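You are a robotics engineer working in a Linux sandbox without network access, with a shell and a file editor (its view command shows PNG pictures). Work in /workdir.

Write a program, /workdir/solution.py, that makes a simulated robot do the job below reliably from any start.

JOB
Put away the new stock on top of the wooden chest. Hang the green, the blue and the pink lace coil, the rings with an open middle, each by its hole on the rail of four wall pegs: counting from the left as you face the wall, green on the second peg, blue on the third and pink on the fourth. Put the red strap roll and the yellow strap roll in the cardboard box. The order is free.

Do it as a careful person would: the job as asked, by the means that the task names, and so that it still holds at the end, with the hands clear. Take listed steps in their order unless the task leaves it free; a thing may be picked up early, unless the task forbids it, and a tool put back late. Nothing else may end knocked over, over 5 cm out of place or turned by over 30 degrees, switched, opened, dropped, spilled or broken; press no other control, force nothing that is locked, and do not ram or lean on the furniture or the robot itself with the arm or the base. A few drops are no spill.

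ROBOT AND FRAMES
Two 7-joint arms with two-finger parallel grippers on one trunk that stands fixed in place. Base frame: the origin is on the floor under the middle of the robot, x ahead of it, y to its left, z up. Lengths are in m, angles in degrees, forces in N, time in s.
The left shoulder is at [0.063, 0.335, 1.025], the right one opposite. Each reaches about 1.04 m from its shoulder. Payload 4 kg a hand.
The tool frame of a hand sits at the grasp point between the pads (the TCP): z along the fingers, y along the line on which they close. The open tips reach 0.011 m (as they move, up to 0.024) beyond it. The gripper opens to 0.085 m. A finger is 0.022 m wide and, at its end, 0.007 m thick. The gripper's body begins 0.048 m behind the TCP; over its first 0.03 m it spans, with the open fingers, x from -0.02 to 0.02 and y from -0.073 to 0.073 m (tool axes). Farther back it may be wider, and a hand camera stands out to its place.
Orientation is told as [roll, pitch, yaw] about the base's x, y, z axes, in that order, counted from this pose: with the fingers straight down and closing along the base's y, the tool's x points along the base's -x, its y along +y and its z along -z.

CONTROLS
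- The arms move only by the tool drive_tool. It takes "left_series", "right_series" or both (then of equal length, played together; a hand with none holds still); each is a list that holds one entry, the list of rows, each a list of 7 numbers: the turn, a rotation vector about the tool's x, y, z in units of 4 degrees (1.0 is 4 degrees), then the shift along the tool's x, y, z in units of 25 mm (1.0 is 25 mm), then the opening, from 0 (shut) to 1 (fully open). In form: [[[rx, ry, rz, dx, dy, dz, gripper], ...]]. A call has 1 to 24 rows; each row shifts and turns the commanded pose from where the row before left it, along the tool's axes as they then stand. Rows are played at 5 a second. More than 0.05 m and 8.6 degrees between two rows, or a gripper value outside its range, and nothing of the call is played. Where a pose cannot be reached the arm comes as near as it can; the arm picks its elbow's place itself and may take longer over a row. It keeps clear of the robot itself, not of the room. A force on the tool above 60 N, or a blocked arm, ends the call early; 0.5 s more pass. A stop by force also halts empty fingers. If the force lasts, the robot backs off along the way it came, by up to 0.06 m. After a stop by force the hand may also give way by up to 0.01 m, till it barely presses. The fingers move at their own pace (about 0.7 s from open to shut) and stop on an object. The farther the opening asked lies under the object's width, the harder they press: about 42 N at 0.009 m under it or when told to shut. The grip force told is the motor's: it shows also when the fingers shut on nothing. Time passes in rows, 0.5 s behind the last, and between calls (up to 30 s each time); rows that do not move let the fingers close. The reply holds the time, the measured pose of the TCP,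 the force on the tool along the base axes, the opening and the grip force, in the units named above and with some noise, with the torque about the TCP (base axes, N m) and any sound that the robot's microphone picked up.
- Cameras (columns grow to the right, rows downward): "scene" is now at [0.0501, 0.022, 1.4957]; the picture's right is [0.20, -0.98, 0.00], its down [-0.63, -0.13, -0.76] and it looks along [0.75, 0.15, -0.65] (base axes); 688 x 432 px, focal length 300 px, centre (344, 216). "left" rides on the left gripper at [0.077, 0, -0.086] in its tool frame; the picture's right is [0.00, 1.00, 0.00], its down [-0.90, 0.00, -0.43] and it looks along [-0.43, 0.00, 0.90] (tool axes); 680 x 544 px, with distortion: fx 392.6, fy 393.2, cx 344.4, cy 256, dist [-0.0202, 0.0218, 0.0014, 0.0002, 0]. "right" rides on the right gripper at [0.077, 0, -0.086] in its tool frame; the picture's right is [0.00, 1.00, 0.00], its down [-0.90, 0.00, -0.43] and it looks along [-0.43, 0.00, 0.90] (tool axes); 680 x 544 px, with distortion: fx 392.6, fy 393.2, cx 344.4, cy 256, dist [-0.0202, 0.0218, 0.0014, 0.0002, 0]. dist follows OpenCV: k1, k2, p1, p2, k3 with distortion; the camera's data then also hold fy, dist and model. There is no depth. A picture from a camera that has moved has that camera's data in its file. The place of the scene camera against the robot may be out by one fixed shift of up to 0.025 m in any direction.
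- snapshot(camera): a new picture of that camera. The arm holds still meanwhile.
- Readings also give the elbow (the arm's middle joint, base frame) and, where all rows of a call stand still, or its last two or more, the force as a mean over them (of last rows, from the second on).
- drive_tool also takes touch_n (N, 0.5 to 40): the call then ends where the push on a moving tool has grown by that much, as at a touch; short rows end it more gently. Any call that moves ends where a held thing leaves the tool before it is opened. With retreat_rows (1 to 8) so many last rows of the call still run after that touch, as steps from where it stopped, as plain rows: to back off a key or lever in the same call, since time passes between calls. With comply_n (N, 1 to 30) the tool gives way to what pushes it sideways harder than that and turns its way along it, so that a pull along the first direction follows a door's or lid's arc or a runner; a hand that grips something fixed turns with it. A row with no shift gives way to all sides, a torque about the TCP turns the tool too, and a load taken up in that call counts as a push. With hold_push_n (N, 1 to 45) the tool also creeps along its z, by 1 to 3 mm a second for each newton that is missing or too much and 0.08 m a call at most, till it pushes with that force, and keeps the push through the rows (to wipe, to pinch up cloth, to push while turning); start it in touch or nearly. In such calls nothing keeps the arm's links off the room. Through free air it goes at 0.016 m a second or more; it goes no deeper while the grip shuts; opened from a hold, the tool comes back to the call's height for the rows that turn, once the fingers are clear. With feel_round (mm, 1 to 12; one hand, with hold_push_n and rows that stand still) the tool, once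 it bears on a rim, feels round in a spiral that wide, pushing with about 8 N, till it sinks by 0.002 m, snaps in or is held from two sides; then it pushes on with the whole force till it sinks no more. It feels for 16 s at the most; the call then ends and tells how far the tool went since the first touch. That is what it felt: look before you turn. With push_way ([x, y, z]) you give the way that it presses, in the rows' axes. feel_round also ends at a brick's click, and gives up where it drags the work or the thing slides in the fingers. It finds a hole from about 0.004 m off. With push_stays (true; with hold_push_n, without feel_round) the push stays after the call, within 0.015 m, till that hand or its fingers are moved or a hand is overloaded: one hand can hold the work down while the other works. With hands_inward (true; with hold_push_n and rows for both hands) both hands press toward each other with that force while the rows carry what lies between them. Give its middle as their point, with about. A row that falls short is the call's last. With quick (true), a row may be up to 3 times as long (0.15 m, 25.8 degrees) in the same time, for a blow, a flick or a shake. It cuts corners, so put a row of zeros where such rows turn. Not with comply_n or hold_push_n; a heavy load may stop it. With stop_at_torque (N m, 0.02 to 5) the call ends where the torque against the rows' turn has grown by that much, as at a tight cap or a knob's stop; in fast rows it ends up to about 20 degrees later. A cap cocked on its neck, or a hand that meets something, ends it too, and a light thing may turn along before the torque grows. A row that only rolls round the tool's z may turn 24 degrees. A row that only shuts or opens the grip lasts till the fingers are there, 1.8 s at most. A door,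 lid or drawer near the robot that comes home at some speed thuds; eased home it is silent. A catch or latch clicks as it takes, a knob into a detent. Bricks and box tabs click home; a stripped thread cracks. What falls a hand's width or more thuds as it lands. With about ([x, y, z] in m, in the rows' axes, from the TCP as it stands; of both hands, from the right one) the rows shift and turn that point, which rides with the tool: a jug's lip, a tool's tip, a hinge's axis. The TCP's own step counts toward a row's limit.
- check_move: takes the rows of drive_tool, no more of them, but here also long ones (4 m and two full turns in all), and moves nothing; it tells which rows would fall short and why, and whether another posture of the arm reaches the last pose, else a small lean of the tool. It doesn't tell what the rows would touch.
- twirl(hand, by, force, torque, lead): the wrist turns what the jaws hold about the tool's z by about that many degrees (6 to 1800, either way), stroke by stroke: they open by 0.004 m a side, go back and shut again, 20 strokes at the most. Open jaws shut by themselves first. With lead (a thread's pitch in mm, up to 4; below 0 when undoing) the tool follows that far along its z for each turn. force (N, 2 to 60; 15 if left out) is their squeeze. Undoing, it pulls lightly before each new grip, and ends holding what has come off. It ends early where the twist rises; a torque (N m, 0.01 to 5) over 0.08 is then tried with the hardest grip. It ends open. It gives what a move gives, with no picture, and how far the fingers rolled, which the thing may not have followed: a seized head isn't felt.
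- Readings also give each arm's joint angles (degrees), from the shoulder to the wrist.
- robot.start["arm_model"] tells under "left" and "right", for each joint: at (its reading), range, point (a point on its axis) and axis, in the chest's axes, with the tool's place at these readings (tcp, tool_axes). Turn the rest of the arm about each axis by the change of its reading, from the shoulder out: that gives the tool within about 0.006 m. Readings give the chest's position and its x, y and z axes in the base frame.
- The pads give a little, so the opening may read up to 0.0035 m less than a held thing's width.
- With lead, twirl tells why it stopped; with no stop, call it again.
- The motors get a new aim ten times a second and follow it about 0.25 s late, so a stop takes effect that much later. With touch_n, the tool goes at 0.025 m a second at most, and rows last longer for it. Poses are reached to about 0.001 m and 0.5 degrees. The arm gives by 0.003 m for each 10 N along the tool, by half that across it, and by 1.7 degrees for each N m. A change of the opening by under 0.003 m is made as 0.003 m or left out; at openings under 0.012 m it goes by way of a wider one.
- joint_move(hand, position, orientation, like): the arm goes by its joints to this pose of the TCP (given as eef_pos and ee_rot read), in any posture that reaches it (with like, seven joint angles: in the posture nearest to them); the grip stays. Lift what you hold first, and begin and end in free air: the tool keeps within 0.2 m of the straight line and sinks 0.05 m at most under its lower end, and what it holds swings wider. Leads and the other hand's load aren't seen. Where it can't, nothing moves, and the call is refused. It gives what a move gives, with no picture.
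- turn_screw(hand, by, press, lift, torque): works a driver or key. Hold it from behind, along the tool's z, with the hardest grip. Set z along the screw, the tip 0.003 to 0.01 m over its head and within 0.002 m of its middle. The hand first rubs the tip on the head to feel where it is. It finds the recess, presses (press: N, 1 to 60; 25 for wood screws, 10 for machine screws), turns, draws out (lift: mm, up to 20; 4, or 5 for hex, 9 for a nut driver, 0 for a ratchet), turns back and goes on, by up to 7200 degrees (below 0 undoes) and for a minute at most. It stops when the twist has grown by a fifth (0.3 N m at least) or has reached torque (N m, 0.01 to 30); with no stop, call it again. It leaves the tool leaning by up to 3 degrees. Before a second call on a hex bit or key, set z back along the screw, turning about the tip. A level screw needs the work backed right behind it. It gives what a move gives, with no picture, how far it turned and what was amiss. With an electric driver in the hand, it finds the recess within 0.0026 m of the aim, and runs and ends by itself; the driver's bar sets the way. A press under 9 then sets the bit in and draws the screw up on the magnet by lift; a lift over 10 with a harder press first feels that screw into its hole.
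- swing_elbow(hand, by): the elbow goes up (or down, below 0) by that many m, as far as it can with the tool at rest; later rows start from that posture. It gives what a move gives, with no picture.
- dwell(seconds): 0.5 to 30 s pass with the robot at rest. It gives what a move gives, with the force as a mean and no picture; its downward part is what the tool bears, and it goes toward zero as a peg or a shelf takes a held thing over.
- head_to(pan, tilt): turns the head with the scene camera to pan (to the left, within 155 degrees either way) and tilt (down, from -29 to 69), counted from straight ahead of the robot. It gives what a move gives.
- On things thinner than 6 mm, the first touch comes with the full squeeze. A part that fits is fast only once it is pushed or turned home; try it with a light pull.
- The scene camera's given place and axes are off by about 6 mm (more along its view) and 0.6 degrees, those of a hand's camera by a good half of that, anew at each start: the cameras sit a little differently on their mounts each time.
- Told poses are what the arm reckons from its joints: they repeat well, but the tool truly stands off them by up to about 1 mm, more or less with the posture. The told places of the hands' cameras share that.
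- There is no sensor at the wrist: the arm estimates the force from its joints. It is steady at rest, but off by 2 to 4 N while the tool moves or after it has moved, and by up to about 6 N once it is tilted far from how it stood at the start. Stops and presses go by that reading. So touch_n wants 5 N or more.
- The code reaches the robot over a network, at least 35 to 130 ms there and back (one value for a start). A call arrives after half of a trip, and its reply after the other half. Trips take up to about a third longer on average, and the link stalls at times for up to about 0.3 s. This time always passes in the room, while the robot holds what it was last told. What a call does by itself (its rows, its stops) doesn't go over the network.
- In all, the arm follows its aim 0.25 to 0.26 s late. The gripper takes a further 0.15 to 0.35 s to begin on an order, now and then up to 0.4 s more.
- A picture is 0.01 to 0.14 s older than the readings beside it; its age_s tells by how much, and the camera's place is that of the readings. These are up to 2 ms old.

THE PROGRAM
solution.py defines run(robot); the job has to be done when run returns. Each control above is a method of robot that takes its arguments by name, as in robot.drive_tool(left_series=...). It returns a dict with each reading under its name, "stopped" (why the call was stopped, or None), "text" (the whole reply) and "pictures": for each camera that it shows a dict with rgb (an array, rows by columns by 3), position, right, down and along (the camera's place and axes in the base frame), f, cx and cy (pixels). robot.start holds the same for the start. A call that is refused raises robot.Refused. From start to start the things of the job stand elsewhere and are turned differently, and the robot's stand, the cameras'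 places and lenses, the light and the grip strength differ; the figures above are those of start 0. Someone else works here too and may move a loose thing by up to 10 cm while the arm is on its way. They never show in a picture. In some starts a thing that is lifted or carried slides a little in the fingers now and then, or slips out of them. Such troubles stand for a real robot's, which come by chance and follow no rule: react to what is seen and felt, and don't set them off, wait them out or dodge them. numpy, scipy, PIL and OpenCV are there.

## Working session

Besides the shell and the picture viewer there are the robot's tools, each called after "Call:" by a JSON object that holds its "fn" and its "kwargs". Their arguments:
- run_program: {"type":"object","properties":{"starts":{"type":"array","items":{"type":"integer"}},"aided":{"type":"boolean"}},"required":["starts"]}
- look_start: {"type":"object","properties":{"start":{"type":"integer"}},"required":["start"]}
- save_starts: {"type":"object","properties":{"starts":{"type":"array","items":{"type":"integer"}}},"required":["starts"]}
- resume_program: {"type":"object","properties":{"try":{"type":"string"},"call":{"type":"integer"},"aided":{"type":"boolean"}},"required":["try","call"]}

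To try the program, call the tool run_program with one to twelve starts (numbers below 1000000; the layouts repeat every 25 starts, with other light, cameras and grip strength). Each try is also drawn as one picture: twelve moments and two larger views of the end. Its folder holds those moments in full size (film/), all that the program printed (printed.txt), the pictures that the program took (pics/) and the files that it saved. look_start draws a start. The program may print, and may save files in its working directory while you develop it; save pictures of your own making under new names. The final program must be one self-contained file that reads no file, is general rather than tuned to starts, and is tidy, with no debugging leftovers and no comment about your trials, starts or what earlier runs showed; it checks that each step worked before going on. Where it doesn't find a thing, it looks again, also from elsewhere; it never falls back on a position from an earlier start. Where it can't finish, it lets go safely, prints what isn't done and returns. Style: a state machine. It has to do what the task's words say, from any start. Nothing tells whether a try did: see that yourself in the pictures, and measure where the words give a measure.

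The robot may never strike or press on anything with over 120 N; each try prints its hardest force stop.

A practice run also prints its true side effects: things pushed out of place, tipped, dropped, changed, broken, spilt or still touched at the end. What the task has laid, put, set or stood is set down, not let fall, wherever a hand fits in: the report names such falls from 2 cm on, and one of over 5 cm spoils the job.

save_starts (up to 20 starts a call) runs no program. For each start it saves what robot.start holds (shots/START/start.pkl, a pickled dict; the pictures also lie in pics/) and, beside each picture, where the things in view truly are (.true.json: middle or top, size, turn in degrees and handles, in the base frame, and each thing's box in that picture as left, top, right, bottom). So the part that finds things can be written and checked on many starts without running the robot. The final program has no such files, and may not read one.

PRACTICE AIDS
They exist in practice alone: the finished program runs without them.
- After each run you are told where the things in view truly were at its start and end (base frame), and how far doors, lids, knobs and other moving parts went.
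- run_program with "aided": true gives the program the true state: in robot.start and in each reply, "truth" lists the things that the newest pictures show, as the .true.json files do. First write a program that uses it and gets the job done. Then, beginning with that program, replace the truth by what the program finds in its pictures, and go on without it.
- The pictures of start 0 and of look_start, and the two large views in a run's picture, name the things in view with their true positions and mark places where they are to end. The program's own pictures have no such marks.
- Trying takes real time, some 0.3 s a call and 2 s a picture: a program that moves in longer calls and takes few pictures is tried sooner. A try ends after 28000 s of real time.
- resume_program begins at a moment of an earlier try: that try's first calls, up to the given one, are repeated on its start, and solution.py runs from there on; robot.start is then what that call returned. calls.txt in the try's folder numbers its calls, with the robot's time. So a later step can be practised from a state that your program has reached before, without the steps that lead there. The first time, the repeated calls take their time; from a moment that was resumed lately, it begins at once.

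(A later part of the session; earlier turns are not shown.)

```bash
cd /workdir && sed -n 420,860p solution.py
```

```text
        self.distance = {name: tint_distance(tints, *ends) for name, ends in TINTS.items()}
        self.nearest = np.min(list(self.distance.values()), axis=0)
        self.cores = {name: opened(self.has(name, 0.15), 3) for name in ROUND}
        self.arms = arms

    def has(self, name, within):
        return (self.distance[name] <= self.nearest) & (self.distance[name] < within)

    def hidden(self, rays, screens=NO_BALLS):
        """Which rays run into an arm, or into one of these further balls."""
        balls = np.concatenate([self.arms, screens])
        centres, radii = balls[:, :3] - self.origin, balls[:, 3]
        squares, along = np.sum(centres**2, axis=1), rays @ centres.T
        hit = (along > 0) & (squares - along**2 < (radii + 0.002) ** 2) & (squares > radii**2)
        return hit.any(axis=1)

    def covered(self, *names):
        """Where the frame, or a thing of another colour than these, may cut an outline short."""
        covered = np.any([core for name, core in self.cores.items() if name not in names], axis=0)
        covered[[0, -1], :] = covered[:, [0, -1]] = True
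        return grown(covered, 7)

    def blobs(self, name, screens=NO_BALLS):
        """The patches that may be a thing, largest first."""
        if name == "box":
            bare = grown(opened(self.has("wood", 0.12) | self.has("grey", 0.2), 3), 9)
            masks = components(opened(self.has(name, 0.12), 5), 150)
            return [self.straight_blob(mask, self.covered() | ~bare) for mask in masks]
        blobs = self.round_blobs([name], screens)
        if name == "red":  # in a sheen, much of it passes for pink
            blobs += self.round_blobs(["red", "pink"], screens)
        return blobs

    def round_blobs(self, names, screens):
        """The patches of these colours that have a fair share of the first."""
        vivid = np.min([self.distance[plain] for plain in ("wood", "grey", "box")], axis=0)
        half_way = np.minimum(cv2.dilate(vivid, disc(7)) / 2, 0.24)
        tinted = np.any([self.distance[name] < vivid for name in names], 0) & (vivid > half_way)
        core, covered = np.any([self.cores[name] for name in names], 0), self.covered(*names)
        patches = components(grown(core, 7), 90)
        if names[0] in ROLLS and len(patches) > 1:  # seen edge-on, its tie cuts it in two
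            if (grown(patches[0], 35) & patches[1]).any():
                patches.append(patches[0] | patches[1])
        masks = [patch & tinted for patch in patches]
        masks = [mask for mask in masks if 3 * self.cores[names[0]][mask].sum() > core[mask].sum()]
        return [self.round_blob(mask, covered, screens) for mask in masks]

    def straight_blob(self, mask, covered):
        border = cv2.polylines(np.zeros(mask.shape, np.uint8), [hull_of(mask)], True, 1)
        spots = pixels_of(border)[::3]
        rays = self.rays(spots)
        free = (grown(mask, 5) & ~covered)[spots[:, 1], spots[:, 0]] & ~self.hidden(rays)
        middle = unit(rays.mean(axis=0))
        return Blob(self.origin, middle, self.pixel, rays[free], free.mean(), mask.sum())

    def round_blob(self, mask, covered, screens):
        hull, ways = hull_of(mask), compass(48)[:, :2]
        extents = self.flat(hull) @ ways.T
        spots = hull[extents.argmax(axis=0)]
        rays = self.rays(spots)
        free = ~covered[spots[:, 1], spots[:, 0]] & ~self.hidden(rays, screens)
        normals = unit(np.column_stack([ways, -extents.max(axis=0)]) @ self.axes.T)
        middle = unit(rays.mean(axis=0))
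        return Blob(self.origin, middle, self.pixel, normals[free], free.mean(), mask.sum())

    def chest_back(self, top):
        """The middle of the rear edge of the chest's top, which lies at the wall."""
        chest = components(opened(self.has("wood", 0.12), 3), 2000)
        if not chest:
            raise Setback("the chest is not in view")
        columns = np.flatnonzero(chest[0].any(axis=0))
        edge = np.column_stack([columns, chest[0][:, columns].argmax(axis=0)])
        points = on_plane(self.origin, self.rays(edge), UP * top)
        return np.median(points[points[:, 0] > np.percentile(points[:, 0], 60) - 0.03], axis=0)

    def rail_mask(self, back):
        """The rail with its pegs: the wood on the wall above the chest's rear edge."""
        wooden = opened(self.distance["wood"] < self.distance["grey"], 3)
        points = on_plane(self.origin, self.rays(pixels_of(wooden)), back, AHEAD)
        _, left, height = (points - back).T
        wooden[wooden] = (height > 0.09) & (np.abs(left) < CHEST_WIDTH / 2 + 0.1)
        parts = components(wooden, 500)
        if not parts:
            raise Setback("the rail is not in view")
        return parts[0]

    def rail_middle(self, top):
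        back = self.chest_back(top)
        points = on_plane(self.origin, self.rays(pixels_of(self.rail_mask(back))), back, AHEAD)
        return np.percentile(points, (2, 98), axis=0).mean(axis=0)

    def true_origin(self, things):
        """Where the lens really is, going by things whose places are known."""
        centres, rays = [], []
        for thing in things:
            blobs = [] if thing.name == "box" else self.blobs(thing.name)
            if blobs:
                toward = thing.centre - self.origin
                centres.append(thing.centre)
                rays.append(max((blob.ray for blob in blobs), key=toward.dot))
        origin = crossing(centres, rays, 0.008) if len(rays) > 2 else None
        if origin is None or np.linalg.norm(origin - self.origin) > 0.07:
            raise Setback("the head's picture doesn't match the hands'")
        return origin

    def peg_rays(self, back):
        """Rays to the tips of the pegs, in a view from above where they stand out of the rail."""
        rail = self.rail_mask(back)
        board = grown(opened(rail, 23), 5)
        outside = cv2.distanceTransform((~board).astype(np.uint8), cv2.DIST_L2, 5)
        inside = cv2.distanceTransform(rail.astype(np.uint8), cv2.DIST_L2, 5)
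        rays = []
        for peg in components(rail & ~board, 60):
            spots, lengths, radius = pixels_of(peg), outside[peg], inside[peg].max()
            if lengths.max() > 2 * radius and not (peg[:, [0, -1]].any() or peg[[0, -1]].any()):
                tip = spots[lengths > lengths.max() - 1.6 * radius].mean(axis=0)
                rays.append(self.rays(tip)[0])
        return [ray for ray in rays if not self.hidden(ray[None])[0]]


def top_height(views):
    """The height of the chest's top, from the things on it that several views show."""
    heights = []
    for name in ROUND:
        blobs = [blob for view in views for blob in view.blobs(name)[:1] if blob.whole > 0.8]
        centre = crossing([blob.origin for blob in blobs], [blob.ray for blob in blobs], 0.006)
        if centre is not None:
            heights.append(centre[2] - (RIDGE if name in PEG_OF else SHAPES[name][2]))
    for lowest in sorted(heights):
        alike = [height for height in heights if lowest <= height < lowest + 0.006]
        if len(alike) > 1:
            return np.mean(alike)
    raise Setback("the things on the chest are not clearly seen")


# -------------------------------------------------------------------- things


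@dataclass
class Thing:
    """A thing of known shape at a pose; its z axis points from its underside to its top."""

    name: str
    centre: np.ndarray
    axes: np.ndarray
    misfit: float = 0.0  # the mean gap between its outline and that in the picture
    doubt: float = 0.0  # how far its told place may be out
    blobs: tuple = ()  # those that it was fitted to, the newest first

    @property
    def half(self):
        return np.array(SHAPES[self.name])

    @property
    def lean(self):
        return np.degrees(np.arccos(min(1.0, abs(self.axes[2, 2]))))

    def local(self, points):
        return (points - self.centre) @ self.axes

    def in_tool(self, position, axes):
        return Thing(self.name, (self.centre - position) @ axes, axes.T @ self.axes)

    def in_base(self, position, axes):
        return Thing(self.name, position + axes @ self.centre, axes @ self.axes)

    def balls(self):
        """Balls (x, y, z, radius) along its rim."""
        if self.name == "box":
            ways = compass(160)
            rim, radius = (ways / np.abs(ways).max(axis=1, keepdims=True) + UP) * self.half, 0.006
        else:
            rim, radius = compass(15) * (self.half - self.half[2]), self.half[2]
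        return np.column_stack([self.centre + rim @ self.axes.T, np.full(len(rim), radius)])

    def extent(self, directions):
        """How far it reaches from its centre along unit directions."""
        length, width, height = self.half
        if self.name == "box":
            return np.abs(directions @ self.axes) @ self.half
        x, y, z = np.moveaxis(directions @ self.axes, -1, 0)[..., None]
        insets, levels = COIL_SIDE.T if self.name in PEG_OF else (0, np.array([0, 2 * height]))
        reach = np.hypot(x * (length - insets), y * (width - insets)) + z * (levels - height)
        return reach.max(axis=-1)

    def offset(self, other):
        """How far its outline lies from that of another pose of it."""
        ways = compass(24)
        shift = ways @ (self.centre - other.centre)
        return np.abs(shift + self.extent(ways) - other.extent(ways)).max()

    def overhang(self, blob):
        """How far it stands out beyond each part of a blob's outline."""
        if self.name != "box":
            return blob.outline @ (self.centre - blob.origin) + self.extent(blob.outline)
        normals = unit(np.cross(blob.outline[:, None], self.axes.T))
        return (self.extent(normals) - np.abs(normals @ (self.centre - blob.origin))).min(axis=1)

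    def explains(self, blob):
        """Whether it would show as this blob, but for the errors of the cameras."""
        return np.abs(self.overhang(blob)).mean() < blob.leeway(self.centre)

    def covers(self, blob):
        """Whether the blob is only a part of it."""
        return (self.overhang(blob) > -blob.leeway(self.centre)).all()

    def fitted(self, blob, shifts, turns, frame=np.eye(3), earlier=()):
        """The nearby pose that best matches a blob, and any earlier ones; None if none does.

        shifts and turns tell by how much it may move along and about the axes of frame.
        """
        pixel, blobs = blob.grain(self.centre), (blob, *earlier)
        if len(blob.outline) < 10 or blob.area * pixel**2 < 0.5 * np.prod(self.half[:2]):
            return None
        scale = np.array([*shifts, *np.radians(turns), 0.5])  # the last is the blur, in pixels

        def moved(x):
            shift, rotation = (x * scale)[:6].reshape(2, 3) @ frame.T
            axes = Rotation.from_rotvec(rotation).as_matrix() @ self.axes
            return Thing(self.name, self.centre + shift, axes)

        def gaps(x):
            thing, blur = moved(x), 1 + x[6] * scale[6]
            return np.concatenate([thing.overhang(b) - blur * b.grain(thing.centre) for b in blobs])

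        x = np.zeros(7)
        for noise in (0.03, 0.02, 0.01, 0.005, 0.003, 0.002, 0.0015, 0.0015, 0.0015):
            gap = gaps(x)
            slopes = np.column_stack([(gaps(x + 1e-3 * step) - gap) / 1e-3 for step in np.eye(7)])
            weighted = slopes.T / (noise**2 + gap**2)
            covariance = np.linalg.inv(weighted @ slopes + np.eye(7))
            x = x - covariance @ (weighted @ gap + x)
        strain = 0.0002 * np.maximum(np.abs(x) - 2, 0).sum()
        misfit = np.minimum(np.abs(gaps(x)), 0.006).mean() + strain
        if misfit > (0.0008 + pixel if self.name == "box" else MISFIT):
            return None
        spread = np.linalg.norm((np.sqrt(covariance.diagonal()) * scale)[:2])
        doubt = 4 * pixel / blob.whole + spread + 2 * misfit
        return replace(moved(x), misfit=misfit, doubt=doubt, blobs=blobs)


def lying(name, blob, floor, last):
    """Poses in which a thing that lies flat at the height floor would show as this blob."""
    length, width, height = SHAPES[name]
    centre = on_plane(blob.origin, blob.ray, UP * (floor + height))
    yaws = [0] if length == width else range(0, 180, 45)
    flips = [0, 180] if name in PEG_OF else [0]
    guesses = [Thing(name, centre, turn("z", y) @ turn("x", flip)) for y, flip in grid(yaws, flips)]
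    guesses += [last] if last and name == "box" else []
    return [pose for g in guesses if (pose := g.fitted(blob, (0.05, 0.05, 0.001), (0, 0, 40)))]


def propped(name, blob, floor, last):
    """Likewise for a thing that leans on something, lies on something or stands on edge."""
    centre = on_plane(blob.origin, blob.ray, UP * (floor + 0.03))
    poses = [(0, 0), (0, 180), *grid((0, 90, 180, 270), (35, 145)), *grid(range(0, 360, 60), [90])]
    guesses = [Thing(name, centre, turn("z", way) @ turn("y", lean)) for way, lean in poses]
    guesses += [last] if last else []
    trusted = last.blobs if last and last.misfit < 0.001 else ()
    earlier = [other for other in trusted if blob.pairs_with(other)][:2]
    fits = [g.fitted(blob, (0.05, 0.05, 0.01), (30, 30, 40), earlier=earlier) for g in guesses]
    return [pose for pose in fits if pose]
# ------------------------------------------------------------------ the room


@dataclass
class Solid:
    """An obstacle: a block, or a cylinder about its z axis."""

    centre: np.ndarray
    axes: np.ndarray
    half: np.ndarray
    round: bool = False

    def distance(self, points):
        local = np.abs((points - self.centre) @ self.axes)
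        if self.round:
            local[..., 0], local[..., 1] = np.hypot(local[..., 0], local[..., 1]), 0
        beyond = local - self.half
        return np.linalg.norm(np.maximum(beyond, 0), axis=-1) + np.minimum(beyond.max(axis=-1), 0)


def solids_of(thing):
    if thing.name != "box":
        return [Solid(thing.centre, thing.axes, thing.half, round=True)]
    walls = []
    for way, sign in itertools.product(np.eye(3)[:2], (1, -1)):
        middle = sign * way * (thing.half - CARDBOARD / 2)
        half = np.where(way, CARDBOARD / 2, thing.half)
        walls.append(Solid(thing.centre + thing.axes @ middle, thing.axes, half))
    return walls


class Room:
    """What is known of the chest, the wall, the pegs and the loose things."""

    def __init__(self, rail, top):
        self.rail = rail  # its middle, on the wall
        self.top = top  # the height of the chest's top
        self.axes = np.eye(3)  # into the wall, to the left, up
        self.pegs = []  # their tips, from left to right
        self.things = {}

    @property
    def origin(self):
        """Where the chest's top meets the wall, under the rail's middle."""
        return np.append(self.rail[:2], self.top)

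    @property
    def heading(self):
        return bearing(self.axes[:, 0])

    @property
    def peg_axes(self):
        """Axes whose z runs along a peg toward the wall and whose x points upward."""
        return hand_axes(self.heading, 90 - PEG_RISE)

    def local(self, points):
        return (points - self.origin) @ self.axes

    def point(self, local):
        return self.origin + np.asarray(local) @ self.axes.T

    def set_pegs(self, tips):
        self.pegs = tips + np.outer(tips[:, 2].mean() - tips[:, 2], UP)  # the rail is level
        self.axes = turn("z", bearing(tips[0] - tips[-1]) - 90)
        self.rail = np.mean(tips, axis=0) + PEG_REACH * self.axes[:, 0] - 0.005 * UP

    def set_top(self, height):
        for thing in self.things.values():
            thing.centre[2] += height - self.top
        self.top = height

    def over_chest(self, point, margin):
        ahead, left, _ = self.local(point)
        return -CHEST_DEPTH - margin < ahead < margin and abs(left) < CHEST_WIDTH / 2 + margin

    def over_box(self, point):
        box = self.things.get("box")
        return bool(box and (np.abs(box.local(point)) < box.half)[:2].all())

    def floor_under(self, point):
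        return self.top + CARDBOARD * self.over_box(point)

    def is_hung(self, name):
        return name in self.things and self.things[name].centre[2] > self.top + 0.15

    def is_threaded(self, coil):
        """Whether the coil's peg goes through its hole."""
        *aside, depth = (coil.centre - self.pegs[PEG_OF[coil.name]]) @ self.peg_axes
        square = abs(coil.axes[:, 2] @ self.peg_axes[:, 2]) > 0.85
        return square and depth > THREADED / 2 and np.hypot(*aside) < HOLE_RADIUS + PEG_RADIUS

    def is_done(self, name):
        if name in PEG_OF or name not in self.things:
            return self.is_hung(name)
        centre = self.things[name].centre
        return self.over_box(centre) and centre[2] < self.top + 2 * SHAPES["box"][2] - 0.005

    def solids(self, but=None):
        solids = [s for name, thing in self.things.items() if name != but for s in solids_of(thing)]
        axes, half = self.peg_axes, np.array([PEG_RADIUS, PEG_RADIUS, PEG_REACH / 2])
        solids += [Solid(tip + half[2] * axes[:, 2], axes, half, round=True) for tip in self.pegs]
        return solids + [Solid(self.rail, self.axes, RAIL_HALF)]

    def clearance(self, balls, solids):
        """The least room around the balls of each pose; the top counts as a little lower."""
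        centres, radii = balls[..., :3], balls[..., 3]
        ahead, left, height = np.moveaxis(self.local(centres), -1, 0)
        bounds = [-ahead, CHEST_WIDTH / 2 + ELBOW_ROOM - np.abs(left), height + 0.012]
        least = np.min(bounds + [solid.distance(centres) for solid in solids], axis=0)
        return (least - radii).min(axis=-1)

    def is_flat(self, thing):
        return thing.centre[2] < self.floor_under(thing.centre) + thing.half[2] + 0.005

    def oddness(self, thing):
        """A pose's misfit, and more if it is new, upside down, in something else or in the air."""
        last = self.things.get(thing.name)
        surprise = (min(thing.offset(last) / 0.03, 1) if last else 0) + (thing.axes[2, 2] < 0)
        room = self.clearance(thing.balls(), self.solids(but=thing.name))
        unsound = -room if self.is_flat(thing) or thing.lean > 75 else abs(room)
        return thing.misfit + 0.0005 * surprise + 0.15 * np.clip(unsound - 0.004, 0, 0.015)

    def pose_of(self, name, blob):
        """Where a thing would be that shows as this blob: hung, flat or propped up."""
        if name in PEG_OF and len(self.pegs):
            middle = self.pegs[PEG_OF[name]] + self.peg_axes @ [-HOLE_RADIUS, 0, THREADED]
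            if np.linalg.norm(np.cross(middle - blob.origin, blob.ray)) < 0.045:
                hung = Thing(name, middle, self.peg_axes @ turn("x", 180))
                return hung.fitted(blob, (0.01, 0.01, 0.02), (15, 15, 40), self.peg_axes)
        spot = on_plane(blob.origin, blob.ray, self.origin + 0.02 * UP)
        if blob.ray[2] > 0 or not self.over_chest(spot, margin=0.04):
            return None
        floor = self.top if name == "box" else self.floor_under(spot)
        guess = name, blob, floor, self.things.get(name)
        poses = [(self.oddness(pose), pose) for pose in lying(*guess)]
        handicap = 0.0005 + 0.25 * blob.grain(spot)
        if name != "box" and blob.whole > 0.5 and all(odd > handicap for odd, _ in poses):
            poses += [(self.oddness(pose) + handicap, pose) for pose in propped(*guess)]
        return min(poses, key=lambda pair: pair[0])[1] if poses else None

    def locate(self, name, blobs):
        """The pose that best explains one of the blobs; it replaces a less certain one."""
        fits = [(pose, b) for b in blobs if b.whole > 0.3 and (pose := self.pose_of(name, b))]
        if alike := self.things.get(LOOK_ALIKE.get(name)):
            fits = [fit for fit in fits if np.linalg.norm(fit[0].centre - alike.centre) > 0.015]
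        if not fits:
            return None
        new, blob = min(fits, key=lambda fit: fit[0].misfit * fit[0].doubt)
        old = self.things.get(name)
        if not (old and old.doubt < 0.7 * new.doubt and old.explains(blob)):
            self.things[name] = new
        return new

    def observe(self, view, held=None):
        """Bring the things' poses up to date from a view; returns the names of those it shows."""
        seen = {"box"} if self.locate("box", view.blobs("box")) else set()
        rim = self.things["box"].balls() if "box" in self.things else NO_BALLS
        known = [held] if held else []
        for name in (name for name in ROUND if not (held and held.name == name)):
            blobs = [b for b in view.blobs(name, rim) if not any(k.covers(b) for k in known)]
            if pose := self.locate(name, blobs):
                seen.add(name)
                known.append(pose)
        return seen


# ------------------------------------------------------------------ the arms


class Link:
    """The robot's controls, and its newest readings."""

    def __init__(self, robot):
        self.robot = robot
        self.reading = dict(robot.start)

    def call(self, control, **arguments):
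        """Use a control; returns whether it ended at the touch that was asked for."""
        try:
```

```bash
cd /workdir && sed -n 860,1270p solution.py
```

```text
        try:
            reply = getattr(self.robot, control)(**arguments)
        except self.robot.Refused as refusal:
            raise Setback(f"{control} was refused: {refusal}") from refusal
        self.reading.update(reply)
        stopped = reply.get("stopped")
        if stopped and "as was asked" not in stopped:
            raise Setback(stopped)
        return bool(stopped)

    def picture(self, camera):
        self.call("snapshot", camera=camera)
        return self.reading["pictures"][camera]


class Arm:
    """One arm, with what its hand holds, as a thing in the tool frame."""

    def __init__(self, link, side):
        self.link, self.side, self.sign = link, side, SIDES[side]
        self.opening = MAX_GAP
        self.held = None

    def read(self, name):
        return np.array(self.link.reading[f"{self.side}_{name}"], float)

    @property
    def gap(self):
        return float(self.read("finger_gap"))

    @property
    def joints(self):
        return self.read("joint angles")

    @property
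    def pose(self):
        rotation = Rotation.from_euler("xyz", self.read("ee_rot"), degrees=True)
        return self.read("eef_pos"), rotation.as_matrix() @ AXES_AT_ZERO

    @property
    def load(self):
        """What the hand holds, in the base frame."""
        return self.held and self.held.in_base(*self.pose)

    @property
    def park_pose(self):
        return PARK * [1, self.sign, 1], hand_axes(0, 10)

    @property
    def is_twisted(self):
        """Whether the arm has left the kind of posture that the plans count on."""
        return not np.abs(self.joints - joints_for(self.side, *self.pose)).max() < 60

    def balls(self):
        return arm_balls(*self.pose, self.read("elbow"), self.gap)

    def solid(self):
        """The hand and wrist as an obstacle to the other arm."""
        position, axes = self.pose
        return Solid(position - 0.17 * axes[:, 2], axes, np.array([0.1, 0.1, 0.2]), round=True)

    def is_at(self, position, axes, within=0.008, degrees=4):
        here, now = self.pose
        return np.linalg.norm(here - position) < within and angle_between(now, axes) < degrees

    def check_arrival(self, position, axes):
        if not self.is_at(position, axes):
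            raise Setback(f"the {self.side} arm fell short")

    def play(self, rows, **options):
        options[f"{self.side}_series"] = [np.insert(rows, 6, self.opening / MAX_GAP, 1).tolist()]
        return self.link.call("drive_tool", **options)

    def grip(self, opening):
        self.opening = opening
        self.play(np.zeros((3, 6)))

    def open(self):
        self.grip(MAX_GAP)
        if self.gap < MAX_GAP - 0.002:
            self.grip(0)
            raise Setback("the fingers have no room to open")

    def still_holds(self):
        """Shut the fingers anew on what they were holding, and forget it if it is gone."""
        if self.held:
            self.grip(0)
            if self.gap < self.held.half[1]:
                self.held = None
        return bool(self.held)

    def ease(self, height):
        """Raise the aim to end a push; the tool itself rises by less."""
        self.play([[0, 0, 0, *(height * UP @ self.pose[1] / ROW_SHIFT)]])

    def follow(self, positions, axes, **options):
        """Take the tool through these poses; returns whether a touch ended the move."""
        here, now = self.pose
        before = np.insert(axes[:-1], 0, now, axis=0)
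        shifts = np.einsum("ni,nij->nj", np.diff(positions, axis=0, prepend=[here]), before)
        rows = np.column_stack([turn_between(before, axes) / ROW_TURN, shifts / ROW_SHIFT])
        for first in range(0, len(rows), MAX_ROWS):
            if self.play(rows[first : first + MAX_ROWS], **options):
                return True
        self.check_arrival(positions[-1], axes[-1])
        return False

    def slide(self, position, axes=None, step=0.02, **options):
        """Go straight to a pose; returns whether a touch ended the move."""
        here, now = self.pose
        rotation = turn_between(now, now if axes is None else axes)
        count = int(max(np.linalg.norm(position - here) / step, np.linalg.norm(rotation) / 6)) + 1
        shares = np.linspace(0, 1, count + 1)[1:, None]
        turns = Rotation.from_rotvec(shares * rotation, degrees=True).as_matrix()
        return self.follow(here + shares * (position - here), now @ turns, **options)

    def creep(self, position):
        """Go slowly toward a position; returns whether something stops the tool on the way.

        The force reading is rough, so a touch counts only when it recurs at the same place.
        """
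        last = np.inf
        while self.slide(position, step=0.001, touch_n=GENTLE):
            left = np.linalg.norm(position - self.pose[0])
            if left > last - 0.0015:
                return True
            last = left
        return False

    def swing(self, posture):
        """Go to a posture with the tool on a straight line.

        On the way the elbow drifts, so it is put back before it can stray out to the side.
        """
        positions, axes, _ = pose_for(self.side, straight_path(self.side, self.joints, posture, 21))
        step = np.linalg.norm(np.diff(positions, axis=0), axis=1).max()
        count = int(20 * max(step / 0.035, angle_between(axes[:-1], axes[1:]).max() / 7)) + 2
        path = straight_path(self.side, self.joints, posture, count)[1:]
        while len(path):
            positions, axes, elbows = pose_for(self.side, path)
            aside = self.sign * elbows_along(self.side, self.joints, positions, axes)[:, 1]
            strays = aside > np.maximum(self.sign * elbows[:, 1] + ELBOW_DRIFT, ELBOW_FREE)
            safe = max(np.argmax(np.append(strays, True)), 1)
            self.follow(positions[:safe], axes[:safe])
            if safe < len(path) or np.linalg.norm(self.read("elbow") - elbows[-1]) > 0.06:
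                self.raise_elbow(path[safe - 1])
            path = path[safe:]

    def raise_elbow(self, posture):
        """With the tool at rest, get to this posture or at least near it."""
        try:
            self.move_joints(posture)
        except Setback:
            self.link.call("swing_elbow", hand=self.side, by=0.2)

    def move_joints(self, posture):
        position, axes, _ = pose_for(self.side, posture)
        self.link.call(
            "joint_move",
            hand=self.side,
            position=position.tolist(),
            orientation=Rotation.from_matrix(axes @ AXES_AT_ZERO).as_euler("xyz", True).tolist(),
            like=posture.tolist(),
        )


# ------------------------------------------------------------------ planning


@dataclass
class Plan:
    """A tool pose at which to take or leave a thing; false if there is none."""

    cost: float = np.inf
    position: np.ndarray = None
    axes: np.ndarray = None
    arm: Arm = None
    direct: bool = True  # whether the thing can go to its goal in this grasp
    pull: np.ndarray = None  # how to slide the thing, if it is dragged instead

    def __bool__(self):
        return bool(self.cost < np.inf)

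    @property
    def hover(self):
        return self.position + HOVER * UP, self.axes


def cheapest(costs, positions, axes):
    best = np.argmin(costs)
    return Plan(costs[best], positions[best], axes[best])


class Planner:
    """Chooses grasps, places and routes that the arms can reach and that are clear of the room."""

    def __init__(self, room, arms):
        self.room, self.arms = room, arms
        self.relays = Counter()  # how often each thing has been set down to be taken anew

    def obstacles(self, arm, but):
        return self.room.solids(but) + [other.solid() for other in self.arms if other is not arm]

    def costs(self, arm, positions, axes, ways, but=None, held=None, gap=MAX_GAP):
        """How awkward it is to take each pose at each of the offsets; infinite if it can't be."""
        costs = np.zeros(len(positions))
        solids = self.obstacles(arm, but)
        least = np.full(len(positions), ROOMY)
        for offset in ways:
            live = np.flatnonzero(least > TIGHT)
            joints = joints_for(arm.side, positions[live] + offset, axes[live])
            reached = ~np.isnan(joints[:, 0])
            least[live[~reached]] = 0
            live, joints = live[reached], joints[reached]
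            balls = arm_balls(*pose_for(arm.side, joints), gap, held)
            least[live] = np.minimum(least[live], self.room.clearance(balls, solids))
            strain = np.maximum(28 - joints[:, 3], 0) / 7 + (joints[:, 4] / 70) ** 2
            costs[live] = np.maximum(costs[live], strain + (joints[:, 6] / 150) ** 2)
        return np.where(least > TIGHT, costs + 8 * (1 - least / ROOMY) ** 2, np.inf)

    def grasp(self, thing):
        """The best way to take a thing from above."""
        return min((self.grasp_by(arm, thing) for arm in self.arms), key=lambda plan: plan.cost)

    def grasp_by(self, arm, thing):
        """An arm's best grasp of a thing, counting what it then takes to put it away."""
        costs, positions, axes, tilts = self.holds(arm, thing)
        best, relay_cost = Plan(), RELAY_COST * (1 + self.relays[thing.name])
        for tilt in TILTS:
            plan = cheapest(np.where(tilts == tilt, costs, np.inf), positions, axes)
            if plan.cost < best.cost:
                held = thing.in_tool(plan.position, plan.axes)
                onward = self.goal(arm, held).cost if thing.lean < 20 else np.inf
                plan.cost += min(onward, relay_cost)
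                if plan.cost < best.cost:
                    best = replace(plan, arm=arm, direct=onward < relay_cost)
        return best

    def holds(self, arm, thing):
        """Costs, poses and tilts of grasps along a level line through a thing's centre.

        On a coil the pads reach down to the floor, to get past its ridge; on a roll they stay
        higher, for room in the box. The more they tilt, the nearer to their corners they pinch.
        """
        headings, tilts = grid(range(-180, 180, 5), TILTS).T
        axes, slant, width = hand_axes(headings, tilts), np.radians(tilts), 2 * thing.half[1]
        height = max(thing.centre[2] - 0.008, self.room.floor_under(thing.centre) + RIDGE)
        pinch = np.append(thing.centre[:2], height + (0.004 if thing.name in ROLLS else 0))
        aside = 0.007 * np.minimum(tilts / 25, 1)
        from_tip = (RIDGE - (FINGER_HALF_WIDTH - aside) * np.sin(slant)) / np.cos(slant)
        in_tool = np.column_stack([-aside, 0 * aside, tip_reach(width) - from_tip])
        positions = pinch - np.einsum("nij,nj->ni", axes, in_tool)

        span = thing.extent(axes[..., 1]) + thing.extent(-axes[..., 1])
        fits = (np.abs(axes[..., 1] @ thing.axes[:, 2]) < 0.25) & (span < MAX_GAP - 0.005)
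        costs = np.full(len(axes), np.inf)
        costs[fits] = self.costs(arm, positions[fits], axes[fits], DESCENT, thing.name)
        costs += (span - width) / 0.002 + tilts / (6 if thing.name in PEG_OF else 25)
        costs += np.linalg.norm(axes - arm.pose[1], axis=(1, 2)) / 3
        return costs + 3 * np.linalg.norm(thing.centre - arm.pose[0]), positions, axes, tilts

    def drag(self, thing):
        """The best way to slide a hemmed-in thing into the open, shut fingers on its middle."""
        room, name = self.room, thing.name
        if not room.is_flat(thing):
            return Plan()
        pulls = np.concatenate([length * compass(12) for length in (0.04, 0.08, 0.12)])
        shifts = np.insert(np.linspace(0 * pulls, pulls, 7), 3, 0, axis=-1)
        margins = room.clearance(thing.balls() + shifts[:, :, None], room.solids(but=name))
        pulls = pulls[margins.min(axis=0) > min(margins[0, 0], 0) - 0.002]

        headings, tilts = grid(range(-180, 180, 15), range(0, 60, 5)).T
        axes = hand_axes(headings, tilts)
        tips = np.outer(np.minimum(tilts / 25, 1), [-FINGER_HALF_WIDTH, 0, 0]) + tip_reach(0) * UP
        spot = thing.centre + thing.half[2] * (UP if name in ROLLS else -UP)
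        positions = spot - np.einsum("nij,nj->ni", axes, tips)
        for pull in pulls[np.argsort(self.spot_costs(thing.centre + pulls, but=name))][:8]:
            ways = np.concatenate([DESCENT, [pull / 2], DESCENT + pull])
            plans = []
            for arm in self.arms:
                costs = self.costs(arm, positions, axes, ways, name, gap=0) + tilts / 10
                plans.append(replace(cheapest(costs, positions, axes), arm=arm, pull=pull))
            if best := min(plans, key=lambda plan: plan.cost):
                return best
        return Plan()

    def goal(self, arm, held):
        return self.hanging(arm, held) if held.name in PEG_OF else self.boxing(arm, held)

    def hanging(self, arm, held):
        """The pose in which the held coil is threaded on its peg."""
        peg_axes = self.room.peg_axes
        middle = self.room.pegs[PEG_OF[held.name]] + THREADED * peg_axes[:, 2]
        turns, nods = grid((0, -8, 8), (0, -8, 8)).T
        axes = hand_axes(self.room.heading + turns, 90 - PEG_RISE + level_tilt(held) + nods)
        positions = middle - axes @ held.centre
        ways = np.outer((0, 0.5, 1), -STAND_OFF * peg_axes[:, 2])
        costs = self.costs(arm, positions, axes, ways, held.name)
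        return cheapest(costs + (np.abs(turns) + np.abs(nods)) / 6, positions, axes)

    def settings(self, arm, held, floors, headings):
        """Costs and poses, by spot and heading, for setting the held thing down on these points."""
        axes = hand_axes(headings, np.clip(level_tilt(held), TILTS[0], TILTS[-1]))
        rest = held.extent(-UP @ axes[0]) * UP
        positions = (floors[:, None] + rest - axes @ held.centre).reshape(-1, 3)
        axes = np.tile(axes, (len(floors), 1, 1))
        costs = self.costs(arm, positions, axes, DESCENT, held.name, held)
        costs += np.linalg.norm(axes - arm.pose[1], axis=(1, 2)) / 6
        return costs.reshape(len(floors), -1), positions, axes

    def boxing(self, arm, held):
        """The pose that sets the held roll down in the box and leaves room for the other one.

        It goes on top of the other one only if a new grasp hasn't opened a place beside it.
        """
        box = self.room.things.get("box")
        if not box:
            return Plan()
        spots = grid(np.linspace(-0.06, 0.06, 13), (-0.025, -0.012, 0, 0.012, 0.025), [0])
        floors = box.centre + spots @ box.axes.T + (CARDBOARD - box.half[2]) * UP
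        headings = bearing(box.axes[:, 0]) + np.arange(0, 360, 15)
        costs, positions, axes = self.settings(arm, held, floors, headings)
        boxed = [self.room.things[n] for n in ROLLS if n != held.name and self.room.is_done(n)]
        if not boxed:
            apart = np.linalg.norm(spots[:, None] - spots, axis=2) > 2 * held.half[0] + ROOMY
            same_grasp = np.where(apart, costs.min(axis=1), np.inf).min(axis=1)
            other_grasp = 16 - 25 * apart.mean(axis=1)  # the more spots are left, the likelier
            costs = (costs + np.minimum(same_grasp, other_grasp)[:, None]) / 2
        plan = cheapest(costs.ravel(), positions, axes)
        if not plan and boxed and boxed[0].lean < 20 and self.relays[held.name]:
            on_top = boxed[0].centre + (boxed[0].half[2] + ROOMY) * UP
            costs, positions, axes = self.settings(arm, held, on_top[None], headings)
            plan = cheapest(costs.ravel() + 2 + level_tilt(held) / 5, positions - ROOMY * UP, axes)
        return plan

    def spot_costs(self, spots, but=None):
        """How far points are from the place that both hands reach best, and how hemmed in."""
        costs = 100 * ((self.room.local(spots)[:, 0] + 0.33) ** 2 + spots[:, 1] ** 2)
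        for solid in self.room.solids(but):
            costs += np.maximum(0.1 - solid.distance(spots), 0) * 80
        return costs + [0 if self.room.over_chest(spot, margin=-0.06) else np.inf for spot in spots]

    def free_spots(self):
        """Points on the top that are outside the box, with their costs."""
        ahead, aside = np.arange(-0.38, -0.19, 0.03), np.arange(-0.33, 0.34, 0.03)
        spots = self.room.point(grid(ahead, aside, [0]))
        spots = spots[[not self.room.over_box(spot) for spot in spots]]
        return spots, self.spot_costs(spots + 0.01 * UP)

    def probe(self, arm, spots, spot_costs):
        """The pose in which shut fingers touch the top at one of these spots."""
        axes = np.array([hand_axes(self.room.heading, 0)] * len(spots))
        positions = spots + tip_reach(0) * UP
        costs = self.costs(arm, positions, axes, DESCENT, gap=MAX_GAP / 2)
        return cheapest(costs + spot_costs, positions, axes)

    def relay(self, arm, held):
        """The pose that sets the held thing down on a free spot."""
        spots, spot_costs = self.free_spots()
        costs, positions, axes = self.settings(arm, held, spots, np.arange(-180, 180, 15))
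        askew = np.abs((axes @ held.axes[:, 0]) @ self.room.axes[:, 1]) * (held.name in PEG_OF)
        return cheapest((costs + spot_costs[:, None]).ravel() + askew, positions, axes)

    def route(self, arm, position, axes):
        """Postures that lead to a pose, by way of points farther back or up where needed."""
        goal = joints_for(arm.side, position, axes)
        if np.isnan(goal).any():
            raise Setback(f"the {arm.side} arm can't reach there")
        solids = self.obstacles(arm, arm.held and arm.held.name)

        def clearance(path):
            balls = arm_balls(*pose_for(arm.side, path), arm.gap, arm.held)
            return self.room.clearance(balls, solids).min()

        def detours(position, axes):
            postures = joints_for(arm.side, position + DETOURS, np.array([axes] * len(DETOURS)))
            return [[]] + [[posture] for posture in postures if not np.isnan(posture).any()]

        wanted = min(2 * ROOMY, clearance(np.array([arm.joints, goal])) - 0.004)
        routes = [a + b + [goal] for a in detours(*arm.pose) for b in detours(position, axes)]
        best, best_room = None, -np.inf
        for route in sorted(routes, key=len):
            legs = itertools.pairwise([arm.joints, *route])
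            path = np.concatenate([straight_path(arm.side, *leg, 25) for leg in legs])
            room = clearance(path) if within_limits(path).all() else min(clearance(path), 0)
            if room > best_room + 0.002:
                best, best_room = route, room
            if best_room > wanted:
                break
        if best_room < min(0, wanted):
            raise Setback(f"there is no clear way for the {arm.side} arm")
        return best


def level_tilt(held):
    """The tilt of the hand at which the thing that it holds lies level."""
    axis = held.axes[:, 2] * np.sign(held.axes[2, 2])
    return np.degrees(np.arctan2(-axis[0], axis[2]))


# ------------------------------------------------------------------- the job


class State(Enum):
    FIND_CHEST = auto()
    FIND_PEGS = auto()
    FEEL_TOP = auto()
    SURVEY = auto()
    CHOOSE = auto()
    SEARCH = auto()
    AIM = auto()
```

```bash
cd /workdir && sed -n 1270,1664p solution.py
```

```text
    AIM = auto()
    DRAG = auto()
    GRASP = auto()
    HANG = auto()
    BOX = auto()
    RELAY = auto()
    RECOVER = auto()
    FINISH = auto()


class Job:
    """The state machine: each state is the method of its name, and returns the next state."""

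    def __init__(self, robot):
        self.link = Link(robot)
        self.arms = [Arm(self.link, side) for side in SIDES]
        self.arm = self.arms[0]  # the one at work
        self.shift = {}  # by camera: the error in its told place
        self.wood = {}  # by camera: the wood's tint
        self.room = self.planner = None
        self.stage = State.FIND_CHEST  # where to go on after a setback
        self.tries = Counter()  # by thing and by stage
        self.seen = set()  # the things that have been seen since the last one was handled
        self.boxed = set()  # the rolls that have been seen in the box and are to stay as they lie
        self.lookouts = []  # the places from which to look for the others
        self.target = self.plan = None  # the thing in work, and its grasp

    def run(self):
        state, setbacks = self.stage, 0
        while state:
            try:
                state = getattr(self, state.name.lower())()
            except Setback as setback:
                print(f"{state.name}: {setback}")
                setbacks += 1
                state = State.RECOVER if setbacks < MAX_SETBACKS else State.FINISH

    def attempt(self, options):
        """Count a try at the present stage, and take the next of these options for it."""
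        self.tries[self.stage] += 1
        return options[(self.tries[self.stage] - 1) % len(options)]

    def is_put_away(self, name):
        """Whether a thing needs no more work; a roll that fell into the box is laid down anew."""
        return self.room.is_done(name) and (name in PEG_OF or name in self.boxed)

    # ---- moving and looking

    def travel(self, arm, position, axes):
        if arm is not self.arm:
            self.park(self.arm)
            self.arm = arm
        if arm.is_at(position, axes, within=0.03, degrees=12):
            arm.slide(position, axes)
        elif self.planner:
            for posture in self.planner.route(arm, position, axes):
                arm.swing(posture)
        else:
            arm.swing(joints_for(arm.side, position, axes))

    def park(self, arm):
        if not arm.is_at(*arm.park_pose, within=0.02):
            try:
                self.travel(arm, *arm.park_pose)
            except Setback:
                if np.linalg.norm(arm.pose[0] - arm.park_pose[0]) > 0.1:
                    raise
        if arm.is_twisted or not arm.is_at(*arm.park_pose, within=0.02):
            arm.move_joints(joints_for(arm.side, *arm.park_pose))

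    def view(self, camera):
        picture = self.link.picture(camera)
        if camera not in self.wood:
            self.wood[camera] = wood_tint(picture["rgb"])
            self.shift[camera] = finger_shift(picture) if camera in SIDES else np.zeros(3)
        arms = np.concatenate([arm.balls() for arm in self.arms])
        return View(picture, self.shift[camera], self.wood[camera], arms)

    def view_from(self, arm, lens, heading, tilt):
        axes = hand_axes(heading, tilt)
        self.travel(arm, lens - axes @ CAMERA_IN_TOOL, axes)
        return self.view(arm.side)

    def between_fingers(self, thing, view, shifts, turns, frame):
        """How a thing that is expected at about this pose really lies, in the tool frame."""
        blobs = view.blobs(thing.name)
        poses = [pose for blob in blobs if (pose := thing.fitted(blob, shifts, turns, frame))]
        if not poses:
            raise Setback(f"the {thing.name} one is not between the fingers as it should be")
        return min(poses, key=lambda pose: pose.misfit).in_tool(*self.arm.pose)

    def check_hold(self, view):
        """Measure the held thing anew; returns whether it sits as it did before."""
        arm, before = self.arm, self.arm.held
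        play = (0.008, 0.002, 0.002), (3, 8, 20), arm.pose[1]
        arm.held = self.between_fingers(arm.load, view, *play)
        return np.linalg.norm(arm.held.centre - before.centre) < 0.004

    # ---- measuring the room

    def find_chest(self):
        """Find the top's height from the things on it, with both hands' cameras, then the wall."""
        ahead, aside, height, tilt = self.attempt(OVERVIEWS)
        views = [
            self.view_from(arm, np.array([ahead, aside * arm.sign, height]), -15 * arm.sign, tilt)
            for arm in self.arms
        ]
        top = top_height(views)
        self.park(self.arm)
        self.link.call("head_to", pan=0, tilt=35)
        head = self.view("scene")
        room = Room(head.rail_middle(top), top)
        for view in views:
            room.observe(view)
        lens = head.true_origin(room.things.values())
        self.shift["scene"] += (lens - head.origin) @ head.axes
        head.origin = lens
        room.rail = head.rail_middle(top)
        self.room, self.planner = room, Planner(room, self.arms)
        self.stage = State.FIND_PEGS
        return self.stage

    def find_pegs(self):
        """Triangulate the pegs' tips from views down on the rail."""
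        room, (back, up) = self.room, self.attempt(PEG_VIEWS)
        sights = []
        for arm, aside in itertools.product(self.arms, (0.17, 0.05)):
            lens = room.rail + [-back, aside * arm.sign, up]
            view = self.view_from(arm, lens, -12 * arm.sign, 68)
            sights += [(view.origin, ray) for ray in view.peg_rays(room.origin)]
        tip_plane = room.point([-PEG_REACH, 0, 0]), room.axes[:, 0]
        sights.sort(key=lambda sight: -on_plane(*sight, *tip_plane)[1])
        across = [on_plane(*sight, *tip_plane)[1] for sight in sights]
        groups = np.split(np.array(sights), np.flatnonzero(np.diff(across) < -0.04) + 1)
        tips = [crossing(group[:, 0], group[:, 1], 0.004) for group in groups if len(group) > 2]
        tips = np.array([tip for tip in tips if tip is not None])
        if len(tips) != PEG_COUNT or np.ptp(np.diff(tips, axis=0), axis=0).max() > 0.012:
            raise Setback("the pegs are not clearly seen")
        room.set_pegs(tips)
        self.stage = State.FEEL_TOP
        return self.stage

    def feel_top(self):
        """Touch a free spot of the top with shut fingers, for its exact height."""
        room, arm = self.room, self.attempt(self.arms[::-1])
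        if self.tries[self.stage] > 2 * len(self.arms):  # the height as it was seen has to do
            self.stage = State.SURVEY
            return self.stage
        plan = self.planner.probe(arm, *self.planner.free_spots())
        if not plan:
            raise Setback(f"the {arm.side} arm reaches no free spot")
        self.travel(arm, *plan.hover)
        room.observe(self.view(arm.side))
        if not self.planner.probe(arm, plan.position[None] - tip_reach(0) * UP, 0):
            raise Setback("the spot is no longer free")
        arm.grip(0)
        self.touch_down(plan.position)
        room.set_top(arm.pose[0][2] - tip_reach(0))
        arm.slide(*plan.hover)
        arm.open()
        self.stage = State.SURVEY
        return self.stage

    # ---- finding the next thing

    def survey(self):
        """With the arms out of the way, see from the head what lies where."""
        for arm in self.arms:
            self.park(arm)
        self.seen = self.room.observe(self.view("scene"))
        self.seen |= set(filter(self.room.is_done, self.boxed))  # the box may hide them
        self.lookouts = list(itertools.product(SEARCH_VIEWS, self.arms))
        return State.CHOOSE

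    def choose(self):
        """Pick a thing that is seen and not put away, or else look for those that are not seen."""
        open_work = [name for name in STOCK if self.tries[name] < MAX_TRIES]
        for name in sorted(open_work, key=lambda name: self.tries[name] // 3):
            needed = {name} if name in PEG_OF else {name, "box"}
            if needed <= self.seen and not self.is_put_away(name):
                self.tries[name] += 1
                self.target = name
                return State.AIM
        if self.lookouts and not {"box", *open_work} <= self.seen:
            return State.SEARCH
        return State.FINISH

    def search(self):
        """Look from a hand for what the head doesn't see."""
        room, ((back, aside, height, tilt), arm) = self.room, self.lookouts.pop(0)
        lens = room.point([-back, aside * arm.sign, height])
        self.seen |= room.observe(self.view_from(arm, lens, room.heading - 12 * arm.sign, tilt))
        return State.CHOOSE

    # ---- taking a thing

    def aim(self):
        """Hover over the target until a second picture bears out the plan made from one."""
        name, room = self.target, self.room
        for look in range(8):
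            planned = room.things[name]
            plan = self.planner.grasp(planned)
            if not plan and room.is_done(name):
                self.boxed.add(name)  # no hand fits round it where it fell
                return State.CHOOSE
            self.plan = plan = plan or self.planner.drag(planned)
            if not plan:
                print(f"No way to take the {name} one as it seems to lie")
                planned.doubt = np.inf
                self.seen.discard(name)
                return State.CHOOSE
            self.travel(plan.arm, *plan.hover)
            if name not in room.observe(self.view(plan.arm.side)):
                raise Setback(f"the {name} one is not under the hand")
            if self.is_put_away(name):
                return State.CHOOSE
            if look and room.things[name].offset(planned) < 0.0025:
                return State.GRASP if plan.pull is None else State.DRAG
        raise Setback(f"the {name} one doesn't lie still")

    def drag(self):
        """Slide the target to where it can be grasped: a roll by its top, a coil by its hole."""
        arm, plan = self.arm, self.plan
        arm.grip(0)
        self.touch_down(plan.position)
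        if self.target in ROLLS:
            down = (-UP @ plan.axes).tolist()
            arm.slide(arm.pose[0] + plan.pull, step=0.005, hold_push_n=GENTLE, push_way=down)
            arm.ease(0.02)
        else:
            arm.ease(0.002)
            arm.slide(arm.pose[0] + plan.pull, step=0.005, touch_n=GUARD)
        arm.slide(arm.pose[0] + HOVER * UP)
        arm.open()
        return State.SURVEY

    def grasp(self):
        """Go down round the target, close on it and lift it."""
        arm, plan, name = self.arm, self.plan, self.target
        if arm.slide(plan.position, plan.axes, step=0.005, touch_n=GUARD):
            raise Setback("the fingers met something on the way down")
        expected = self.room.things[name]
        sway = 0 if self.room.is_flat(expected) else 8
        play = (0.008, 0.008, 0.002), (sway, sway, 20), np.eye(3)
        thing = self.between_fingers(expected, self.view(arm.side), *play)
        if np.linalg.norm(thing.in_base(*arm.pose).centre - expected.centre) > 0.007:
            raise Setback(f"the {name} one has moved")
        arm.grip(0)
        if abs(arm.gap - 2 * thing.half[1]) > 0.008:
            raise Setback(f"the fingers closed to {arm.gap:.3f} m on the {name} one")
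        thing.centre[1] = 0  # the pads have centred it
        arm.held = thing
        del self.room.things[name]
        self.boxed.discard(name)
        arm.slide(*plan.hover)
        if not plan.direct:
            return State.RELAY
        return State.HANG if name in PEG_OF else State.BOX

    # ---- putting it away

    def hang(self):
        """Thread the held coil on its peg, lower it till the peg bears it, and let go."""
        arm = self.arm
        back = -STAND_OFF * self.room.peg_axes[:, 2]
        for _ in range(4):
            plan = self.planner.hanging(arm, arm.held)
            if not plan:
                return State.RELAY
            if arm.is_at(plan.position + back, plan.axes, within=0.003, degrees=10):
                break
            self.travel(arm, plan.position + back, plan.axes)
            self.check_hold(self.view(arm.side))
        else:
            raise Setback("the coil doesn't sit still in the hand")
        if arm.slide(arm.pose[0] - back, step=0.005, touch_n=GENTLE):
            raise Setback("the coil met the peg's tip")
        self.check_hold(self.view(arm.side))
        if not self.room.is_threaded(arm.load):
            raise Setback("the peg is not through the coil")
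        if not arm.creep(arm.pose[0] - (HOLE_RADIUS - PEG_RADIUS + OVERSHOOT) * UP):
            raise Setback("the peg does not bear the coil")
        self.release()
        arm.slide(arm.pose[0] + back)
        return State.SURVEY

    def box(self):
        """Carry the held roll over the box, wherever that stands by then, and set it down."""
        arm, room, name = self.arm, self.room, self.target
        for _ in range(5):
            planned = dict(room.things)
            plan = self.planner.boxing(arm, arm.held)
            if not plan:
                return State.RELAY
            self.travel(arm, *plan.hover)
            view = self.view(arm.side)
            steady = self.check_hold(view)
            seen = room.observe(view, arm.load)
            if "box" not in seen and "box" not in room.observe(self.view("scene"), arm.load):
                raise Setback("the box is not under the hand")
            shifts = [room.things[n].offset(planned[n]) for n in {"box", *ROLLS} & planned.keys()]
            if steady and max(shifts) < 0.005:
                break
        else:
            raise Setback("the box doesn't stand still")
        self.set_down(plan)
        if name not in room.observe(self.view(arm.side)) or not room.is_done(name):
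            raise Setback(f"the {name} roll is not seen in the box")
        self.boxed.add(name)
        return State.SURVEY

    def relay(self):
        """Set the held thing down on a free spot, to be taken anew."""
        arm = self.arm
        for _ in range(3):
            plan = self.planner.relay(arm, arm.held)
            if not plan:
                raise Setback("there is no free spot")
            if arm.is_at(*plan.hover):
                break
            self.travel(arm, *plan.hover)
            self.room.observe(self.view(arm.side), arm.load)
        self.planner.relays[arm.held.name] += 1
        self.set_down(plan)
        return State.SURVEY

    def touch_down(self, position, above=0.01, below=0.01):
        """Go down, at last slowly, to a touch that is expected this near to a position."""
        arm = self.arm
        early = arm.slide(position + 0.008 * UP, step=0.005, touch_n=GUARD)
        if not (early or arm.creep(position - OVERSHOOT * UP)):
            raise Setback("nothing was felt under the hand")
        if not -below < arm.pose[0][2] - position[2] < above:
            raise Setback("something was felt under the hand, but at another height")

    def set_down(self, plan):
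        self.touch_down(plan.position, above=0.016, below=OVERSHOOT)
        self.release()
        self.arm.slide(*plan.hover)

    def release(self):
        arm = self.arm
        arm.open()
        self.room.things[arm.held.name] = replace(arm.load, doubt=0.004)
        arm.held = None

    # ---- when a step fails

    def back_off(self):
        """Move the hand clear: up from the top, or back from the pegs."""
        arm, room = self.arm, self.room
        position, axes = arm.pose
        ahead, _, height = room.local(position)
        if height < HOVER:
            arm.slide(position + (HOVER + 0.02 - height) * UP)
        elif axes[2, 2] > -0.5 and ahead > -PEG_REACH - 0.05:
            arm.slide(position - (ahead + PEG_REACH + 0.06) * room.peg_axes[:, 2])

    def recover(self):
        """Get to a safe state, with empty and open hands, and take up the work again."""
        arm = self.arm
        if self.room and self.target in self.room.things:
            self.room.things[self.target].doubt = np.inf
        if not arm.still_holds() and arm.gap > 0.005:  # let go of whatever is caught
            arm.grip(max(arm.opening, min(arm.gap + 0.012, MAX_GAP)))
        if self.room:
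            self.back_off()
        if arm.is_twisted:
            self.park(arm)
        if arm.held:
            return State.RELAY
        arm.open()
        return self.stage if self.tries[self.stage] < MAX_TRIES else State.FINISH

    def finish(self):
        """Set down what is still held, take the hands clear and tell what is not done."""
        arm, room = self.arm, self.room
        with suppress(Setback):
            if arm.still_holds():
                self.back_off()
                self.relay()
        with suppress(Setback):
            if arm.still_holds():  # no free spot was reached: straight down, by feel
                self.touch_down(np.append(arm.pose[0][:2], room.top + 0.02), 0.06, OVERSHOOT)
                self.release()
                self.back_off()
        with suppress(Setback):
            self.park(arm)
        for name in STOCK:
            if not (name in self.seen and room.is_done(name)):
                print(f"Not done: the {name} {'lace coil' if name in PEG_OF else 'strap roll'}")


def run(robot):
    Job(robot).run()
```

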